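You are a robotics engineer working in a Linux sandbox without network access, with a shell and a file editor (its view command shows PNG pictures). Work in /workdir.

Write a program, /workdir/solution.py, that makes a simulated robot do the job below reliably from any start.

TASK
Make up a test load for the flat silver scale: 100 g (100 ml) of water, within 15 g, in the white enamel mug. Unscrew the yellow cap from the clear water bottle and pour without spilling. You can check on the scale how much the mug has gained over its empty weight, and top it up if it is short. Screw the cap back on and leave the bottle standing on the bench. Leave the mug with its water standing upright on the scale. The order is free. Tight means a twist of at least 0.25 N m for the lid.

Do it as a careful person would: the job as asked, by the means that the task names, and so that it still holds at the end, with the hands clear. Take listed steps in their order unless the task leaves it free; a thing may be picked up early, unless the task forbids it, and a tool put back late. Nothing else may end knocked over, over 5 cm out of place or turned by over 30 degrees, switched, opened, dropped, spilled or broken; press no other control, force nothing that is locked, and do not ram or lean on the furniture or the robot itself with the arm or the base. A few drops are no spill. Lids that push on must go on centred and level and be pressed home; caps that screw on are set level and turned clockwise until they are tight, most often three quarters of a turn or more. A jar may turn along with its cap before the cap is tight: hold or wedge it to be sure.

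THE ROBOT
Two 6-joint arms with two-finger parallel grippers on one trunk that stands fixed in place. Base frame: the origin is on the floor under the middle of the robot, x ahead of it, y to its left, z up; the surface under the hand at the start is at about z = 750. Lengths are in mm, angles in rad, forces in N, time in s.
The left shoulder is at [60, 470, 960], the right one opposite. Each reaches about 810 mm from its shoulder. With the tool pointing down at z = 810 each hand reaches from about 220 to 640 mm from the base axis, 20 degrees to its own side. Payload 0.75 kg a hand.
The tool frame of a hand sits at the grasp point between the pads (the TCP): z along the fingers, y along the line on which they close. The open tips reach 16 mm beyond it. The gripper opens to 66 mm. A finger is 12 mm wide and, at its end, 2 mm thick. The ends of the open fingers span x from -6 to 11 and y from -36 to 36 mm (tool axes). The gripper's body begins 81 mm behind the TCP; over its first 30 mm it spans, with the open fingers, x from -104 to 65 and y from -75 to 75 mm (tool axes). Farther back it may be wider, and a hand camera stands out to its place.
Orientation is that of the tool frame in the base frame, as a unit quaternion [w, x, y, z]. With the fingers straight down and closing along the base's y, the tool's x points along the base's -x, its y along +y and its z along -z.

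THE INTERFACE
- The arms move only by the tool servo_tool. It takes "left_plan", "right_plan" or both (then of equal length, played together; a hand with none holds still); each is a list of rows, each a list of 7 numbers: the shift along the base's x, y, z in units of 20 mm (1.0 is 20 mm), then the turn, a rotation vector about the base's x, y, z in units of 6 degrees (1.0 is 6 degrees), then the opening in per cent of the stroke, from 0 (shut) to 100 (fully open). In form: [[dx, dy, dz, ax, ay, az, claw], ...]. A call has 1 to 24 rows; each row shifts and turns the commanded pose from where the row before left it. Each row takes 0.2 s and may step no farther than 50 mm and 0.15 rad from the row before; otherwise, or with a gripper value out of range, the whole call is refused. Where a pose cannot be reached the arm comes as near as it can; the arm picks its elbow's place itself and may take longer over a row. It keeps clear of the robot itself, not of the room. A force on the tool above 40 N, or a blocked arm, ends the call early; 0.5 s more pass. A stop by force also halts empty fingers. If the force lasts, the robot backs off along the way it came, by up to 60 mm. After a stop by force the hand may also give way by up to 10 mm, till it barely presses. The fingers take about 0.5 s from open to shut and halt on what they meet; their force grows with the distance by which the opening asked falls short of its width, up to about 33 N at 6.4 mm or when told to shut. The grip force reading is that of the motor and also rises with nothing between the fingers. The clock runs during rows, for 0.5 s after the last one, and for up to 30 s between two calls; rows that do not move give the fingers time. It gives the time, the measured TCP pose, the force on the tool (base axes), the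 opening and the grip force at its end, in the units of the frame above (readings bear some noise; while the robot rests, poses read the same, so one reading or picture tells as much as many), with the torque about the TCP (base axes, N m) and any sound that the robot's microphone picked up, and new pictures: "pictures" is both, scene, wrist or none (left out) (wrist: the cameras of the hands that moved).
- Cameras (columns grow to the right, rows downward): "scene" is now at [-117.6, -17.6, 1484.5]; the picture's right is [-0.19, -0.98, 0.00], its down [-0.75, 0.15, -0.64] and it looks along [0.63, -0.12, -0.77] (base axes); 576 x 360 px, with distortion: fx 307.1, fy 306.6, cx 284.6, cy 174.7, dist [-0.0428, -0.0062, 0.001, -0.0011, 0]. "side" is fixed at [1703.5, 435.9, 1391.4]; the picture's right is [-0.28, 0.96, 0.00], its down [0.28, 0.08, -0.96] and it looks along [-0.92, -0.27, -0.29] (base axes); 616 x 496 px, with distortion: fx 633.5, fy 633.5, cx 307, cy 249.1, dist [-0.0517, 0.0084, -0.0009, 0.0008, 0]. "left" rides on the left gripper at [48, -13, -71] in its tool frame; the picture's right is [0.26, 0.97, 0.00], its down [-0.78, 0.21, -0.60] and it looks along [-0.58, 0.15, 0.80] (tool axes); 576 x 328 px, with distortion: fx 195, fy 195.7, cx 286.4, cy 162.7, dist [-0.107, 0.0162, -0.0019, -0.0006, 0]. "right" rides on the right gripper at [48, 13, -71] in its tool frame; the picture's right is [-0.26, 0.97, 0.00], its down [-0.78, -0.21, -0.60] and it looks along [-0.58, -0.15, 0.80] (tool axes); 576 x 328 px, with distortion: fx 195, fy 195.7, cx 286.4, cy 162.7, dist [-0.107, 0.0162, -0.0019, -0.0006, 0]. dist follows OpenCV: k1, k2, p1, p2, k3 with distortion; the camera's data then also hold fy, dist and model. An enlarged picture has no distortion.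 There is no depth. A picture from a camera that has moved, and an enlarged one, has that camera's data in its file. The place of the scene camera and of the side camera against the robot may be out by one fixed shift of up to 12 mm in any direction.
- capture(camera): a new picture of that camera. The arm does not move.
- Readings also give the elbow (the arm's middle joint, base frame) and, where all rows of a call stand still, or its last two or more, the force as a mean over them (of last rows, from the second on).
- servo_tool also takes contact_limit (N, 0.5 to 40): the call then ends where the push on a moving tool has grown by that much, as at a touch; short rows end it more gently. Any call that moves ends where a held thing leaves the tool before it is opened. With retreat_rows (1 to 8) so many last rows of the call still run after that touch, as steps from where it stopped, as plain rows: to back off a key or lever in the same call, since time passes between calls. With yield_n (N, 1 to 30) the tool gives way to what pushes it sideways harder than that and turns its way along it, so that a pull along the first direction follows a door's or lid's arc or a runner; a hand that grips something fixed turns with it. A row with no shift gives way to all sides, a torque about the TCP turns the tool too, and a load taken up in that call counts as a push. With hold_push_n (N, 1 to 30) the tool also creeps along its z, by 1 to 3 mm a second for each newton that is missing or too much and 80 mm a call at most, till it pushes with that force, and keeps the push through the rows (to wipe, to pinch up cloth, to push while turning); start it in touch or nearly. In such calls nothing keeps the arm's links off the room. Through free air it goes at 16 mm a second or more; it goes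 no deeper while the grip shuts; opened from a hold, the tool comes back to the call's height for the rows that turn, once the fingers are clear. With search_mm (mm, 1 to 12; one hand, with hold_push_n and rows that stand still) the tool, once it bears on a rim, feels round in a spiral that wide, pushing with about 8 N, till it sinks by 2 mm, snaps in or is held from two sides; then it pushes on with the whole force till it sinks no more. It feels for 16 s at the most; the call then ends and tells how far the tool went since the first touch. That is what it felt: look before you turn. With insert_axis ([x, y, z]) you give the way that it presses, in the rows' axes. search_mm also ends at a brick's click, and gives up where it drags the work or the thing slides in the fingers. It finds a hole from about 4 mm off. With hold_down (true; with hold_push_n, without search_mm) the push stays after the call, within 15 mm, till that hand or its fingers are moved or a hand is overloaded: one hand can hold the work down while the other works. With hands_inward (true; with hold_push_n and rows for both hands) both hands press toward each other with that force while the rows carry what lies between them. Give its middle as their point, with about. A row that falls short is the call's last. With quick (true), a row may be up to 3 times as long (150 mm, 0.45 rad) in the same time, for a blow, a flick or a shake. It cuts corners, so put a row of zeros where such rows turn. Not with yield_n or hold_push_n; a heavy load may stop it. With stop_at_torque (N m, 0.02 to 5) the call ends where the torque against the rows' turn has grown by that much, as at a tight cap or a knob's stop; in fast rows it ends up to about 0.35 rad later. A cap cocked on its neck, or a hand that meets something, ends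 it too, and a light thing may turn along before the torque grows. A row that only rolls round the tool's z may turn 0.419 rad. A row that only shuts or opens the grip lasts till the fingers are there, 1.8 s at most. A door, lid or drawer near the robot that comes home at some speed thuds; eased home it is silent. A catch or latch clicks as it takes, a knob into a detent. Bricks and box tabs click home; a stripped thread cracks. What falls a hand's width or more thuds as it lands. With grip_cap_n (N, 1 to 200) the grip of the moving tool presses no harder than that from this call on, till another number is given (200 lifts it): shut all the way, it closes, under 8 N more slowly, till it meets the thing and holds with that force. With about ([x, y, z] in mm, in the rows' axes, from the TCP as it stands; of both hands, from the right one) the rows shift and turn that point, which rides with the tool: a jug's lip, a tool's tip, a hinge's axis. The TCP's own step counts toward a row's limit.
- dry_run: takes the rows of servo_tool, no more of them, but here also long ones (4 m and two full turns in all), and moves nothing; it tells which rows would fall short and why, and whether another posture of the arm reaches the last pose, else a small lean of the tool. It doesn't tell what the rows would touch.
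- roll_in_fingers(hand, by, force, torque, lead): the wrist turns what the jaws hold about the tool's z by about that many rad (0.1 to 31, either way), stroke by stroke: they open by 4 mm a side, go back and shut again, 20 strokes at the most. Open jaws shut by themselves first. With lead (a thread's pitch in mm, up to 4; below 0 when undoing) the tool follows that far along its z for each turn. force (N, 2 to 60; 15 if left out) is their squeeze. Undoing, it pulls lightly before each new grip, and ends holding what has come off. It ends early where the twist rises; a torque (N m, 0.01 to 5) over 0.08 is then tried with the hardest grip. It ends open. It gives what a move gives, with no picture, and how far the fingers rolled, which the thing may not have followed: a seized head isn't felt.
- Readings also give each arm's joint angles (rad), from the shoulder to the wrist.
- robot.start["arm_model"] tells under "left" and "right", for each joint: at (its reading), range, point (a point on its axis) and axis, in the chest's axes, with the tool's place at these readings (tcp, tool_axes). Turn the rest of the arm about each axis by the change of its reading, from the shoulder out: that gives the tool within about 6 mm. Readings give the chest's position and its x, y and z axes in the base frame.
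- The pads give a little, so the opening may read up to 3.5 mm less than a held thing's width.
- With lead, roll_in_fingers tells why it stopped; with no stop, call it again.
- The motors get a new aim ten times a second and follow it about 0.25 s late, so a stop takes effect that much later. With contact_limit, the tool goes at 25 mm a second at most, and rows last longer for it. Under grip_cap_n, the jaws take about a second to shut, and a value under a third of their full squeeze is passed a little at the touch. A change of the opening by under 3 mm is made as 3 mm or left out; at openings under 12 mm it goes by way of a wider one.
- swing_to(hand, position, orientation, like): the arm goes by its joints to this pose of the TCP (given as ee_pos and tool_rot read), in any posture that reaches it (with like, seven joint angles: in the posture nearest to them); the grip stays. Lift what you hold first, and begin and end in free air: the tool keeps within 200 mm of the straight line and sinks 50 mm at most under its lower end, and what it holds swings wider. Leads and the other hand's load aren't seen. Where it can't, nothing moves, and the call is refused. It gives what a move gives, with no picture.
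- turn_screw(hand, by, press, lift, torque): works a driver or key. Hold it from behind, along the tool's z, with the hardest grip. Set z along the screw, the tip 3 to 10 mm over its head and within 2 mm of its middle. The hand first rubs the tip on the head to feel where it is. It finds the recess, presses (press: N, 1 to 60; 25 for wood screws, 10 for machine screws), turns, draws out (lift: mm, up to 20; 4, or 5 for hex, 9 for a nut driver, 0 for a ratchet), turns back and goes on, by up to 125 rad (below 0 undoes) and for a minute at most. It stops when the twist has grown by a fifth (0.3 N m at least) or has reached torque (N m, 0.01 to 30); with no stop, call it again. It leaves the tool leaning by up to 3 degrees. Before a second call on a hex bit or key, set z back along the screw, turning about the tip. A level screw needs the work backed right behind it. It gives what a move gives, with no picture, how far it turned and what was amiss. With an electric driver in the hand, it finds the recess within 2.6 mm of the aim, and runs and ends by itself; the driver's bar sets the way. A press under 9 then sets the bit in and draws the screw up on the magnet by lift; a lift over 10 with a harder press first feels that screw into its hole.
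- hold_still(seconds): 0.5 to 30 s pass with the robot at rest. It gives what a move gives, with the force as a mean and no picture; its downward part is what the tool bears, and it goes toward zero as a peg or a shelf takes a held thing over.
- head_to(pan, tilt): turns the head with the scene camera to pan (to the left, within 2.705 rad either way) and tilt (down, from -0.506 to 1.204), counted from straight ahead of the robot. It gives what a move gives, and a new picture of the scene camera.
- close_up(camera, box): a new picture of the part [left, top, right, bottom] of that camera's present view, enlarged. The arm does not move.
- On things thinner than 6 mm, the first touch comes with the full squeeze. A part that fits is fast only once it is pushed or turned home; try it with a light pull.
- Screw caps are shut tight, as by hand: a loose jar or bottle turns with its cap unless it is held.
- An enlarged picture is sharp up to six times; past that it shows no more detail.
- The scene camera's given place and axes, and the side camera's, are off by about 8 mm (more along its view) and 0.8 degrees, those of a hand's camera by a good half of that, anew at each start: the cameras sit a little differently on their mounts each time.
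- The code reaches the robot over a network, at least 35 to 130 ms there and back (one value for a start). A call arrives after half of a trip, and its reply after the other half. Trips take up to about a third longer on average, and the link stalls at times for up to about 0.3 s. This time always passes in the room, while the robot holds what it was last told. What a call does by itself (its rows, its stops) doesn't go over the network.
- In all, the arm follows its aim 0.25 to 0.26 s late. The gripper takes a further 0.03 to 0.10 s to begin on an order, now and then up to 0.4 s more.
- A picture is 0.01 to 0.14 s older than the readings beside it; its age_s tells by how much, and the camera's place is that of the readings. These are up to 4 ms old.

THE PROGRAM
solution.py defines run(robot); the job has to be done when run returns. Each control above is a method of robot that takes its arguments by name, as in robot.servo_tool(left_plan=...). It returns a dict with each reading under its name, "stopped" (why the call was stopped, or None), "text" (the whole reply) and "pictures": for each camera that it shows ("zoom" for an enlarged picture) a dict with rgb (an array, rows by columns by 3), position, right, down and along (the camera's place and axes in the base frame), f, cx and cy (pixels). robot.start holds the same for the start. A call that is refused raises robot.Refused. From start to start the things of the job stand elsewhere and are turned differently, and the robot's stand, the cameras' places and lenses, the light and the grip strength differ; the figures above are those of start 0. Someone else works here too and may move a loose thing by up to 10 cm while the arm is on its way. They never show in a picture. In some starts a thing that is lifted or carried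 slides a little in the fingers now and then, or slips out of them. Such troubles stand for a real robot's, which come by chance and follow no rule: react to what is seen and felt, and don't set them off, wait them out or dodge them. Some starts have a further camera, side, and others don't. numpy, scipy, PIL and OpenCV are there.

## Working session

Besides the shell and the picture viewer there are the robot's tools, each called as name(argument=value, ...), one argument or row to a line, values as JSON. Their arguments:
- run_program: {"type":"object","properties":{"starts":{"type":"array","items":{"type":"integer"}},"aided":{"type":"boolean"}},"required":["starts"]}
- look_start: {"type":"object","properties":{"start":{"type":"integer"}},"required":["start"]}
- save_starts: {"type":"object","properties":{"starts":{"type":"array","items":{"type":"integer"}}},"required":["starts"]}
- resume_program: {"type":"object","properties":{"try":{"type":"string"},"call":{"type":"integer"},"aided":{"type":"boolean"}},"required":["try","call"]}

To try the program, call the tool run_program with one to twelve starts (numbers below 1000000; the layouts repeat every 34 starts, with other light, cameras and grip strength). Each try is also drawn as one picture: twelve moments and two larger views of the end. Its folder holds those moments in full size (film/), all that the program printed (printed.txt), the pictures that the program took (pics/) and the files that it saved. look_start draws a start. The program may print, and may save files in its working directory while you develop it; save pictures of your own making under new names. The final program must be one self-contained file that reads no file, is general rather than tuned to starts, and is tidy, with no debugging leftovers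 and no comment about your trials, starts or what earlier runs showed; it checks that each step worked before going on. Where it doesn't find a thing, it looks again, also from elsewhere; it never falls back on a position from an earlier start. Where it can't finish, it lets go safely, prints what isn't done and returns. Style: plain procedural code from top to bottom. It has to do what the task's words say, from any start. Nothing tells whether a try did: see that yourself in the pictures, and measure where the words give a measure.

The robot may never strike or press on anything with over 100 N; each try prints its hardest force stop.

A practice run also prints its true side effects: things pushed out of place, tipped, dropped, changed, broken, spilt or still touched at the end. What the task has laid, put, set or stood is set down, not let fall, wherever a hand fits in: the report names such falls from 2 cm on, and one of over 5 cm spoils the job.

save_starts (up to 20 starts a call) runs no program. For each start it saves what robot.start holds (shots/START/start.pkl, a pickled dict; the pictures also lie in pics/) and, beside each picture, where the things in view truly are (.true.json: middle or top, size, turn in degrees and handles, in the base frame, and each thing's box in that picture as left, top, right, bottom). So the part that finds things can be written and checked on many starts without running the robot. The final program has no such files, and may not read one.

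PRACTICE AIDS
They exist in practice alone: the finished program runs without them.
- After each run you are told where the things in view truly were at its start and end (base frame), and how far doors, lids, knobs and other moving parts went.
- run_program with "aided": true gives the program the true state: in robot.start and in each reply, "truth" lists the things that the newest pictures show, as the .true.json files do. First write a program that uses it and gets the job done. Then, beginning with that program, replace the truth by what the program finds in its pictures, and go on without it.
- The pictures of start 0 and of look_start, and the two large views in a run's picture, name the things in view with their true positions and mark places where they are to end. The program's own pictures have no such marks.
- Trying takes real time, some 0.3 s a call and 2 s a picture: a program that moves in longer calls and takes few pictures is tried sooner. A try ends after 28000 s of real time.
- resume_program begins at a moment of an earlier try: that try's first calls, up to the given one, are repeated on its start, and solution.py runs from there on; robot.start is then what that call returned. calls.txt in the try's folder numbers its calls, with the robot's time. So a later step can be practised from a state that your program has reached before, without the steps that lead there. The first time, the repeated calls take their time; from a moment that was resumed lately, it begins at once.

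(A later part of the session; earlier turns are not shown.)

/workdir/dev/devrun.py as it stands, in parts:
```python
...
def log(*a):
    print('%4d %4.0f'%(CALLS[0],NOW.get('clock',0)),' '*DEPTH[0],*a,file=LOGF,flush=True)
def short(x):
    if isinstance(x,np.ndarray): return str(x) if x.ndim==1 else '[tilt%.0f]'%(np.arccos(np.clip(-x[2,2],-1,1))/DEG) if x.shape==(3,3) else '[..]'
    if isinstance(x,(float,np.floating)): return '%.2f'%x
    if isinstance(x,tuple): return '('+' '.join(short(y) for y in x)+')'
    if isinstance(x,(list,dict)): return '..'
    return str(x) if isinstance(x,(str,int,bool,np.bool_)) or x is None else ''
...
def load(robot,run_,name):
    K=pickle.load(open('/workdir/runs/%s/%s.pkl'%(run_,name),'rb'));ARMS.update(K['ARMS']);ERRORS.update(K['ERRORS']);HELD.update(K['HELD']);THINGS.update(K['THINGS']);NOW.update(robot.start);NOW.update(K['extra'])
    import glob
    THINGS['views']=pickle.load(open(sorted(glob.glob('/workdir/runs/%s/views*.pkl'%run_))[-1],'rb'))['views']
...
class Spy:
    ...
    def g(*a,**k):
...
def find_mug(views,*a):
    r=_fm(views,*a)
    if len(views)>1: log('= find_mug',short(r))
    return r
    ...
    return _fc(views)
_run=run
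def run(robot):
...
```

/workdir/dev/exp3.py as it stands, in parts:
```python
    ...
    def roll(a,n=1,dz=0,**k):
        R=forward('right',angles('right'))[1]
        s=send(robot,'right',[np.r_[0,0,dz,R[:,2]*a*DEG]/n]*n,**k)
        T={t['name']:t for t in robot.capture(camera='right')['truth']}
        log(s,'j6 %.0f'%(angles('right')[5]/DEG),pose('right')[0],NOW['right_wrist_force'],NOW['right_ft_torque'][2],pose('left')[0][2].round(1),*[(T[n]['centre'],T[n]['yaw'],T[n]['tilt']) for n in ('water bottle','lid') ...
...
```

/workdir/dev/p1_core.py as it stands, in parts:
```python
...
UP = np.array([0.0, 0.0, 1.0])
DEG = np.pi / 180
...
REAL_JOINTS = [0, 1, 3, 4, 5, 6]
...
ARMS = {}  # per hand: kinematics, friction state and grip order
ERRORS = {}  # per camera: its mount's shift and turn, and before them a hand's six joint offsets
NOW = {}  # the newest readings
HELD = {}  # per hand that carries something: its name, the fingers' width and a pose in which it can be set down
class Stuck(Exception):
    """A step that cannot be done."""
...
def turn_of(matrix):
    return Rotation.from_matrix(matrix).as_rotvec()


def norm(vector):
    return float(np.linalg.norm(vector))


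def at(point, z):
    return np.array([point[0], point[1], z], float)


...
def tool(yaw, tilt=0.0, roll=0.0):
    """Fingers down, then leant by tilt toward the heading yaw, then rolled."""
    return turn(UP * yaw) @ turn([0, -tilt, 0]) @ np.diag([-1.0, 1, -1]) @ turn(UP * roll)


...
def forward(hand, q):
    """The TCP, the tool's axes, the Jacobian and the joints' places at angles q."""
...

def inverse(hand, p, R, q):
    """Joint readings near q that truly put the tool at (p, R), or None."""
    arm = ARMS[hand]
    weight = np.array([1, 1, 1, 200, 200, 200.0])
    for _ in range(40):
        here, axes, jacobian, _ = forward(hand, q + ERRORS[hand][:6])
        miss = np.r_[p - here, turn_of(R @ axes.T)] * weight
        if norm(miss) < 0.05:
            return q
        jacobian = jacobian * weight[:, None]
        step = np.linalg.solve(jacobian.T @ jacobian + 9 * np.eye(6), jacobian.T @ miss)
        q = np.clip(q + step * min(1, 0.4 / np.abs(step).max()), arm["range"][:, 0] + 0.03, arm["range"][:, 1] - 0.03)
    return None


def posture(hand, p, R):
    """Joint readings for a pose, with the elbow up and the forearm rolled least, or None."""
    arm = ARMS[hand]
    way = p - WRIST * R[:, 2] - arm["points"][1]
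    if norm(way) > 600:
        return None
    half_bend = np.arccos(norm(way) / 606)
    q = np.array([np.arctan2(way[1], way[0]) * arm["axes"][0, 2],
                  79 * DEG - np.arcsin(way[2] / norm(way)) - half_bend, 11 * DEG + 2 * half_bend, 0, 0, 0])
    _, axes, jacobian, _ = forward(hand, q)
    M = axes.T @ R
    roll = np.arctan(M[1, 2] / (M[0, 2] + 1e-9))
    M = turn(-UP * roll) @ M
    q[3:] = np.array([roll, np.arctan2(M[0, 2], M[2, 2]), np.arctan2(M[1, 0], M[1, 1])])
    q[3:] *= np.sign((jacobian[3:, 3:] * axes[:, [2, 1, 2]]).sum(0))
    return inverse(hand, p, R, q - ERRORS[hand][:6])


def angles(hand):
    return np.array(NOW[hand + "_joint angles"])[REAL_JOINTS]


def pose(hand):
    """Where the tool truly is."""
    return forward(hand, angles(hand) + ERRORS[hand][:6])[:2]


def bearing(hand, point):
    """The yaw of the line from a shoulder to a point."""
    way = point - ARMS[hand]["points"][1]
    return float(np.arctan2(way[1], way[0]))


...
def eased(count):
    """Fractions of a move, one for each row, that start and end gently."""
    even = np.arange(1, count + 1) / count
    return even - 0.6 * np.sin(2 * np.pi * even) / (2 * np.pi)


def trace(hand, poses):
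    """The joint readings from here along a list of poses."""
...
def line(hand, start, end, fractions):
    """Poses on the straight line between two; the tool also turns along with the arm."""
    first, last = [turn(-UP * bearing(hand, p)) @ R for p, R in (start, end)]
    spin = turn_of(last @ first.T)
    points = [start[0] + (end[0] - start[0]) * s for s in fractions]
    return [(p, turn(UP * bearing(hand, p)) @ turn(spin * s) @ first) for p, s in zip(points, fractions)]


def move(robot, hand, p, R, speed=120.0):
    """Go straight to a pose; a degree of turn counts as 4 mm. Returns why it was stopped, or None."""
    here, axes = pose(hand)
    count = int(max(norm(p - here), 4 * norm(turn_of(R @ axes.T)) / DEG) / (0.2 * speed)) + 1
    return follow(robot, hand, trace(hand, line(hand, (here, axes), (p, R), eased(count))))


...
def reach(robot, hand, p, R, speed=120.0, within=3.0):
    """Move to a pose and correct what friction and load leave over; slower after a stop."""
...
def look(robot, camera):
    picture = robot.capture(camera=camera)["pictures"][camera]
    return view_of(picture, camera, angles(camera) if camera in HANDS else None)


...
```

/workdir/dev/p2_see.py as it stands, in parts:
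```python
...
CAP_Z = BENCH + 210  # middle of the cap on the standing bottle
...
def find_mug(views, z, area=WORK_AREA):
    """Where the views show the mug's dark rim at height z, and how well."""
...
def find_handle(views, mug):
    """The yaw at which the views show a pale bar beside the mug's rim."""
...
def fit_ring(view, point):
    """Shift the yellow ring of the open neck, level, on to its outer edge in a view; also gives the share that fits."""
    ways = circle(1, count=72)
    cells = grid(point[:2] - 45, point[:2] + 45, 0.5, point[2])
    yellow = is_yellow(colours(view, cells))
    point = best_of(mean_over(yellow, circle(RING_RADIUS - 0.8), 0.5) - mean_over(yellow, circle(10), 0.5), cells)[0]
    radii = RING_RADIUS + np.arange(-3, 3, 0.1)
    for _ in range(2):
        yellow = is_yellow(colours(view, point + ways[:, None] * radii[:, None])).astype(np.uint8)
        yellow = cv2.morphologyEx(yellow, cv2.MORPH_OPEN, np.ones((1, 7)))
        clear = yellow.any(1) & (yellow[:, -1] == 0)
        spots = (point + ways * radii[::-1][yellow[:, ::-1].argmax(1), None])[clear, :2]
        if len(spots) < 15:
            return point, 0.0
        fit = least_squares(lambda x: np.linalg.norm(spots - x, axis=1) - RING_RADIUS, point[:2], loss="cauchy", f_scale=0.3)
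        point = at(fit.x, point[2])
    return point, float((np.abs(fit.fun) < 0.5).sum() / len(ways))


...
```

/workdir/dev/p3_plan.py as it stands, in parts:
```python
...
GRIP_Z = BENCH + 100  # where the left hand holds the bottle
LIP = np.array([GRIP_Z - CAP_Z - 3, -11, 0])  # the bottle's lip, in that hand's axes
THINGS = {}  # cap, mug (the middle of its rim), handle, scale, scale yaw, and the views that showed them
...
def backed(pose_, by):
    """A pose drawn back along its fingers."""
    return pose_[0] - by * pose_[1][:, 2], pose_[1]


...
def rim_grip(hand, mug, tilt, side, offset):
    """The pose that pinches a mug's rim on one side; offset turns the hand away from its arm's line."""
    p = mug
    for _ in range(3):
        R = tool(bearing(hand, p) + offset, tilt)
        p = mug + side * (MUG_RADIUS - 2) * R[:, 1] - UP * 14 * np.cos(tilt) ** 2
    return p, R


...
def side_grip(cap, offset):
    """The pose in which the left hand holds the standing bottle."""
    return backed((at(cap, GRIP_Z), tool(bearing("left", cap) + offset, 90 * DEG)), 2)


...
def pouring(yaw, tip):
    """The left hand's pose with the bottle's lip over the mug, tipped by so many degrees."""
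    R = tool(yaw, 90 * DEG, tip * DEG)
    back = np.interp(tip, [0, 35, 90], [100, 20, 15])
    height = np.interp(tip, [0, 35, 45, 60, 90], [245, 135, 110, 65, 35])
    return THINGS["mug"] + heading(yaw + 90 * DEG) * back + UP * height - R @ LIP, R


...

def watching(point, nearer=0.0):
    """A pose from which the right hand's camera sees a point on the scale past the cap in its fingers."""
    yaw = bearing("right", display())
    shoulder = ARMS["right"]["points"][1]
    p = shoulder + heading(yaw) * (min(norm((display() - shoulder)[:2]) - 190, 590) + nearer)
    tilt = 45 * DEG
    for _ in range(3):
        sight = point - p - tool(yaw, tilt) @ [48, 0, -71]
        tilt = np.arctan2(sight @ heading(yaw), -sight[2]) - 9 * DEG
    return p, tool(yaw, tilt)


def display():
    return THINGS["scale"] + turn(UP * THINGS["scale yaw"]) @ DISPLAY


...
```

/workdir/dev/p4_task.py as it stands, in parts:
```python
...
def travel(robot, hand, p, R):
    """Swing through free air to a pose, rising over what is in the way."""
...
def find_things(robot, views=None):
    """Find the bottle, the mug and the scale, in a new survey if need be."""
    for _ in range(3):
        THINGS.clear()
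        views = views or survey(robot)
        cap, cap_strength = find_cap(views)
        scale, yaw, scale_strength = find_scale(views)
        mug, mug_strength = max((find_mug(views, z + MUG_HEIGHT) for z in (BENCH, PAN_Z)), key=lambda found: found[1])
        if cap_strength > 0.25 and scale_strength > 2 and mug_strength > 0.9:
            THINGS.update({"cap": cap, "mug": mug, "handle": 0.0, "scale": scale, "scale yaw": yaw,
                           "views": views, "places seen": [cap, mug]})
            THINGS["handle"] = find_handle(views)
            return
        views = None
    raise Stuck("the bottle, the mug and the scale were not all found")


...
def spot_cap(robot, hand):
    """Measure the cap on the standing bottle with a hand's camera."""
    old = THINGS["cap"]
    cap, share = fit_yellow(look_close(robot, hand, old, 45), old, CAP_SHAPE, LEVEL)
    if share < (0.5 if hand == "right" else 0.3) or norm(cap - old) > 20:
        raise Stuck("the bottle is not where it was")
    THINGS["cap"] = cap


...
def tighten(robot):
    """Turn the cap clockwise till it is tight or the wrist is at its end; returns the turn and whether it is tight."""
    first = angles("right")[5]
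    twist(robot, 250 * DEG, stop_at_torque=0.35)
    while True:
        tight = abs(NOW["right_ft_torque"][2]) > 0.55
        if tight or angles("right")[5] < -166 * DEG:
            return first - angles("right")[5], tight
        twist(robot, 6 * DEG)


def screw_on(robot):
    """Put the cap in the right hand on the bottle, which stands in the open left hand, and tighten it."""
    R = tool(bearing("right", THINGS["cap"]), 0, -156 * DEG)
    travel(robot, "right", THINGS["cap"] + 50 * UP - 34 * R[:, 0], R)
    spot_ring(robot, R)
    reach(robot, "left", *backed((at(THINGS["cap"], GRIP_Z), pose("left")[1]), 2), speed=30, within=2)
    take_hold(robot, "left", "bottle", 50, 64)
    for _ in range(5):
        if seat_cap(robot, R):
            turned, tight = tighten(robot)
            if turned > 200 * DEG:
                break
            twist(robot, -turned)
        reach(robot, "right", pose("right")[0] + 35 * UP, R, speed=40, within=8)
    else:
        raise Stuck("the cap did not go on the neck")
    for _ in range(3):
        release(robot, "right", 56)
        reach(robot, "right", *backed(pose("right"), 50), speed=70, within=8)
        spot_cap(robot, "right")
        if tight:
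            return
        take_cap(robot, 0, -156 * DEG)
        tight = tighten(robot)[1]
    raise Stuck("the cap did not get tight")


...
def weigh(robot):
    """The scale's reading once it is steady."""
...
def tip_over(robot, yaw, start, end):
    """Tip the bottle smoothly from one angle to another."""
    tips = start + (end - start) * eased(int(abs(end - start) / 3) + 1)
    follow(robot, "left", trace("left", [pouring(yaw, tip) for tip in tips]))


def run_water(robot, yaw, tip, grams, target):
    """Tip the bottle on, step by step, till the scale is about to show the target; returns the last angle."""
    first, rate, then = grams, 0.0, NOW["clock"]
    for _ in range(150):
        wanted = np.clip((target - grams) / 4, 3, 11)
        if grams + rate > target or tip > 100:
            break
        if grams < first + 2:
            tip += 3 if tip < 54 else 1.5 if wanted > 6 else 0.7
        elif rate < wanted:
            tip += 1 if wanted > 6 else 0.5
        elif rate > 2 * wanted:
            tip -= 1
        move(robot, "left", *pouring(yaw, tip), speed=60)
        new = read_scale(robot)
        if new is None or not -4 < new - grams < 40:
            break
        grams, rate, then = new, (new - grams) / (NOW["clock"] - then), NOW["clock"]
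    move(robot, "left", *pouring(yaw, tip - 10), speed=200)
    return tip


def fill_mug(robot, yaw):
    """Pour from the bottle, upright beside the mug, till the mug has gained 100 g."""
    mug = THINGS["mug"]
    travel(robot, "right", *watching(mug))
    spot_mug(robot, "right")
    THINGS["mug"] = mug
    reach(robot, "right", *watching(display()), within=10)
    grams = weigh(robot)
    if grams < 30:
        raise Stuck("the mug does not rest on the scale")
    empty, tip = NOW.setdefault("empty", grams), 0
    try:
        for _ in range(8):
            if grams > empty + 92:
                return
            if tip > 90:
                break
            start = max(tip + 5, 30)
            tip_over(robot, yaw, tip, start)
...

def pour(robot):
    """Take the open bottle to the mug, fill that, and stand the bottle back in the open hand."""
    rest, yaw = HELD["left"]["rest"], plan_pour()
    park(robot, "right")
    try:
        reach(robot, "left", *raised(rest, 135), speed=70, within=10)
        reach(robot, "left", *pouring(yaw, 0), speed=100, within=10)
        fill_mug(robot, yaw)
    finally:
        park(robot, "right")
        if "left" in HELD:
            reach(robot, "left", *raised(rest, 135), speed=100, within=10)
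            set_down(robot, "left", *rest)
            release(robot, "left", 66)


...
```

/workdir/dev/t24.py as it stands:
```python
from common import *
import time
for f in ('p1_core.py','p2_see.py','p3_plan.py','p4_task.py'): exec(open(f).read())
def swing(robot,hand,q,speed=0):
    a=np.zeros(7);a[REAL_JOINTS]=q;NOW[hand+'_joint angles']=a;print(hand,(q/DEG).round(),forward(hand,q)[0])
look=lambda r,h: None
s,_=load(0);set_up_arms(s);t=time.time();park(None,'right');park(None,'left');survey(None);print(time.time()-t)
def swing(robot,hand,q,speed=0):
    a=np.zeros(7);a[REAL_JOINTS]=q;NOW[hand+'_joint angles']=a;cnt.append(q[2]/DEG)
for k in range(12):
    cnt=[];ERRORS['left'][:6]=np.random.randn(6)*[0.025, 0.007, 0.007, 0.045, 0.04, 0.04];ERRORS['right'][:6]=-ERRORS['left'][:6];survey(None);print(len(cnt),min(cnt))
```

View /workdir/dev/sheet.png

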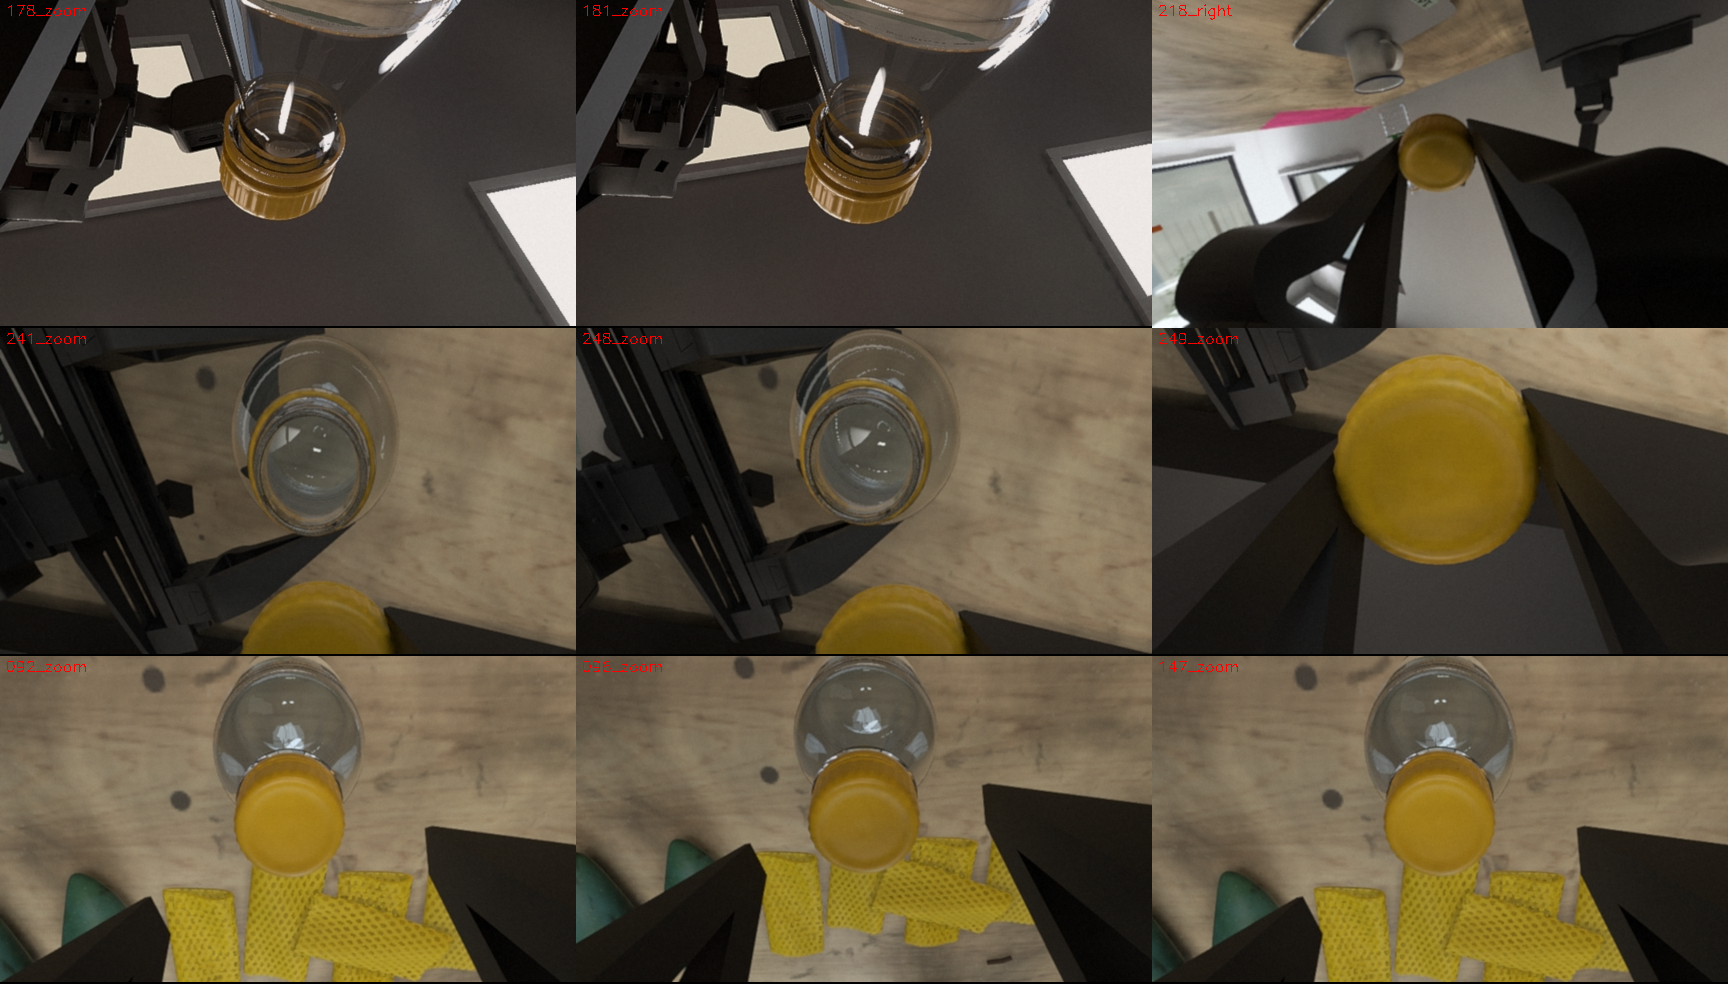

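```bash
cd /workdir/dev; python3 - <<'E'
s=open('p1_core.py').read()
a=s.index('def inverse');b=s.index('def posture')
s=s[:a]+'''def inverse(hand, p, R, q):
    """Joint readings near q that truly put the tool at (p, R), or None. A straight wrist keeps its roll."""
    limits = ARMS[hand]["range"] + [0.03, -0.03]
    weight, keep, first = np.array([1, 1, 1, 200, 200, 200.0]), np.array([0, 0, 0, 60.0, 0, 0]), q
    for _ in range(40):
        here, axes, jacobian, _ = forward(hand, q + ERRORS[hand][:6])
        miss = np.r_[p - here, turn_of(R @ axes.T)] * weight
        jacobian = jacobian * weight[:, None]
        step = np.linalg.solve(jacobian.T @ jacobian + np.diag(keep + 9), jacobian.T @ miss + keep * (first - q))
        q, last = np.clip(q + step * min(1, 0.4 / (np.abs(step).max() + 1e-9)), *limits.T), q
        if norm(q - last) < 1e-4:
            break
    return q if norm(miss) < 8 else None


'''+s[b:]
open('p1_core.py','w').write(s)

s=open('p3_plan.py').read()
s=s.replace("LIP = np.array([GRIP_Z - CAP_Z - 3, -11, 0])","GRIP_AHEAD = 5.0  # the bottle's axis lies this far beyond the TCP, in the middle of the pads\nLIP = np.array([GRIP_Z - CAP_Z - 3, -11, GRIP_AHEAD])")
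s=s.replace("90 * DEG)), 2)","90 * DEG)), GRIP_AHEAD)")
s=s.replace("[0, 35, 90], [100, 20, 15]","[0, 35, 90], [100, 15, 8]")
s=s.replace("def watching(point, nearer=0.0):","def watching(point, nearer=0.0, higher=0.0):")
s=s.replace("590) + nearer)\n","590) + nearer) + higher * UP\n")
open('p3_plan.py','w').write(s)

s=open('p4_task.py').read()
s=s.replace("cap_strength > 0.25","cap_strength > 1.9")
s=s.replace('''"handle": 0.0, "scale": scale, "scale yaw": yaw,
                           "views": views, "places seen": [cap, mug]})
            THINGS["handle"] = find_handle(views)
''','''"handle": find_handle(views, mug), "scale": scale,
                           "scale yaw": yaw, "views": views, "places seen": [cap, mug]})
''')
s=s.replace('''    if share < (0.5 if hand == "right" else 0.3) or norm(cap - old) > 20:
        raise Stuck("the bottle is not where it was")
''','''    if share < 0.3 or norm(cap - old) > 20:
        raise Stuck("the bottle is not where it was")
    if hand == "left":  # from below, its camera tells the direction better than the distance
        ahead = pose(hand)[1][:, 2]
        cap = at(cap + ahead * ((old - cap) @ ahead), CAP_Z)
''')
s=s.replace('''angles("right")[5] < -166 * DEG:
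            return first - angles("right")[5], tight''','''angles("right")[5] > 162 * DEG:
            return angles("right")[5] - first, tight''')
s=s.replace('''pose("left")[1]), 2), speed=30''','''pose("left")[1]), GRIP_AHEAD), speed=30''')
a=s.index('def run_water');b=s.index('def pour(')
s=s[:a]+'''def run_water(robot, yaw, tip, grams, target):
    """Tip the bottle on, step by step, till the scale is about to show the target; returns the last angle."""
    first, rate, then = grams, 0.0, NOW["clock"]
    while grams + 3 + 0.8 * rate < target and tip < 100:
        wanted = np.clip((target - grams) / 6, 2.5, 9)  # g/s
        if grams < first + 2 and target - grams > 70:
            tip += 3 if tip < 54 else 1.5
        else:
            tip += max(wanted / 20 + 0.04 * (wanted - rate), -0.5)
        move(robot, "left", *pouring(yaw, tip), speed=60)
        new = read_scale(robot)
        if new is None or not -4 < new - grams < 40:
            break
        grams, rate, then = new, (new - grams) / (NOW["clock"] - then), NOW["clock"]
    move(robot, "left", *pouring(yaw, tip - 10), speed=200)
    return tip


def fill_mug(robot, yaw):
    """Pour from the bottle, upright beside the mug, till the mug has gained 100 g."""
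    mug = THINGS["mug"]
    travel(robot, "right", *watching(mug, higher=110))
    seen, strength = find_mug([look(robot, "right"), look(robot, "scene")], mug[2], (mug[:2] - 50, mug[:2] + 50))
    if strength > 0.5 and norm(seen - mug) > 18:
        raise Stuck("the mug is not where it was")
    reach(robot, "right", *watching(display()), within=10)
    grams = weigh(robot)
    if grams < 30:
        raise Stuck("the mug does not rest on the scale")
    empty, tip = NOW.setdefault("empty", grams), 0
    try:
        for _ in range(8):
            if grams > empty + 92:
                return
            if tip >= 90:
                break
            start = max(tip + 7, 30)
            tip_over(robot, yaw, tip, start)
            tip = run_water(robot, yaw, start, grams, empty + 100) - 10
            grams = weigh(robot)
        raise Stuck("no more water came")
    finally:
        if "left" in HELD:
            tip_over(robot, yaw, tip, 0)


'''+s[b:]
s=s.replace('''    for _ in range(2):
        try:
            arrange''','''    for _ in range(3):
        try:
            arrange''')
open('p4_task.py','w').write(s)
s=open('devrun.py').read()
s=s.replace("if len(views)>1: log('= find_mug',short(r))","if len(views)>1: log('= find_mug',short(r),THINGS.get('mug',''))")
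s=s.replace("_run=run","""_rs=read_scale
def read_scale(robot):
    r=_rs(robot)
    if 'water bottle' in TRUE and 'left' in HELD: p,R=pose('left');NOW['rel']=R.T@(TRUE['water bottle'][:3]-p)
    return r
_rw=run_water
def run_water(*a):
    r=_rw(*a);log('bottle in hand',NOW.get('rel'));return r
_run=run""")
open('devrun.py','w').write(s)
E
cat > t30.py <<'E'
from common import *
import time
for f in ('p1_core.py','p2_see.py','p3_plan.py'): exec(open(f).read())
K=pickle.load(open('../runs/020_start3/views0080.pkl','rb'));ARMS.update(K['ARMS']);ERRORS.update(K['ERRORS'])
take=(np.array([447.8,59.1,821]),tool(bearing('left',np.array([447.8,59.1,821])),45*DEG))
q=posture('left',*backed(take,80));print(q/DEG)
a=np.zeros(7);a[REAL_JOINTS]=q+np.array([0,0.005,0,.02,0.01,0]);NOW['left_joint angles']=a
P=line('left',pose('left'),take,eased(10))
for q,(p,R) in zip(trace('left',P),P):
    f=forward('left',q+ERRORS['left'][:6]);print(q/DEG,f[0]-p,turn_of(f[1]@R.T)/DEG)
E
python3 t30.py; python3 t21.py 3 4 10 11 17 26 9 16 21; python3 t24.py | tail -3
```

```text
[ 47.   18.3 115.5  -2.1   4.    0.4]
[ 47.   19.2 115.   -0.9   4.4   0.3] [-0. -0.  0.] [ 0. -0.  0.]
[ 47.   20.2 114.2  -0.9   4.1   0.2] [-0. -0.  0.] [ 0. -0.  0.]
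[ 47.   21.7 113.   -0.9   3.7   0.1] [-0. -0.  0.] [ 0. -0.  0.]
[ 47.   23.7 111.4  -0.8   3.2  -0.1] [-0. -0.  0.] [ 0. -0.  0.]
[ 47.   26.1 109.4  -0.8   2.8  -0.3] [-0. -0.  0.] [ 0. -0.  0.]
[ 47.   28.4 107.3  -0.9   2.4  -0.4] [-0. -0.  0.] [ 0. -0.  0.]
[ 47.   30.4 105.5  -0.9   2.1  -0.5] [-0. -0.  0.] [ 0. -0.  0.]
[ 47.   31.8 104.   -1.    2.   -0.6] [-0. -0.  0.] [ 0. -0.  0.]
[ 47.   32.8 103.1  -1.    1.9  -0.6] [-0. -0.  0.] [ 0. -0.  0.]
[ 47.   33.4 102.5  -1.1   1.9  -0.6] [-0. -0.  0.] [ 0. -0.  0.]
3: direct left m26 tilt45 to [592. 200.] hd-156; stand [320. -90.]  carry m34 t70 side m31 off-12 L617; pour -15 m23 q[ 15.  40. 112.   0. -62. -85.] watch m40 1.9s
4: direct right m33 tilt45 to [414.  77.] hd174; stand [ 290. -135.]  carry m40 t0 side m12 off-12 L647; pour -35 m23 q[ 34.  35. 128.  -1. -72. -85.] watch m40 1.2s
10: (direct -31) (best -27) aside; (direct 3) relay right m36 tilt45 to [340. -70.] hd145; direct left m32 tilt45 to [513.  95.] hd168; stand [320. -90.]  carry m39 t15 side m31 off-12 L617; pour -40 m22 q[ 22.  42. 106. -21. -60. -74.] watch m40 3.0s
11: (direct -99) (best 3) aside; (direct -99) relay right m32 tilt45 to [340.   5.] hd137; direct left m39 tilt15 to [497. 200.] hd164; stand [320. -90.]  carry m39 t15 side m31 off-12 L617; pour -45 m23 q[  6.  40. 112. -43. -68. -66.] watch m40 2.7s
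17: (direct -99) (best 4) aside; (direct -99) relay right m23 tilt45 to [340.   5.] hd-7; direct left m39 tilt15 to [531. 200.] hd22; stand [320. -90.]  carry m39 t15 side m31 off-12 L617; pour -15 m23 q[ 18.  35. 126.   3. -71. -86.] watch m40 3.1s
26: direct left m38 tilt25 to [448. 372.] hd-85; stand [320. -90.]  carry m39 t15 side m31 off-12 L617; pour -10 m23 q[-16.  31. 147. -26. -88. -84.] watch m40 1.9s
9: (direct 13) relay right m37 tilt35 to [340. -70.] hd172; direct left m37 tilt35 to [460. 108.] hd193; stand [320. -90.]  carry m39 t15 side m27 off-12 L617; pour -30 m23 q[ 28.  35. 125.  -2. -71. -85.] watch m40 2.7s
16: direct right m16 tilt35 to [464.  64.] hd-147; stand [320. -90.]  carry m39 t15 side m26 off-12 L617; pour -35 m23 q[ 32.  38. 117.  -4. -65. -83.] watch m40 1.1s
21: (direct 5) relay right m18 tilt25 to [340. -85.] hd166; direct left m37 tilt35 to [463.  93.] hd187; stand [320. -75.]  carry m39 t15 side m29 off-12 L604; pour -30 m23 q[ 30.  36. 123.   1. -69. -85.] watch m40 2.4s
16 53.92342200127703
16 61.52142473942649
18 43.86813353273222
```

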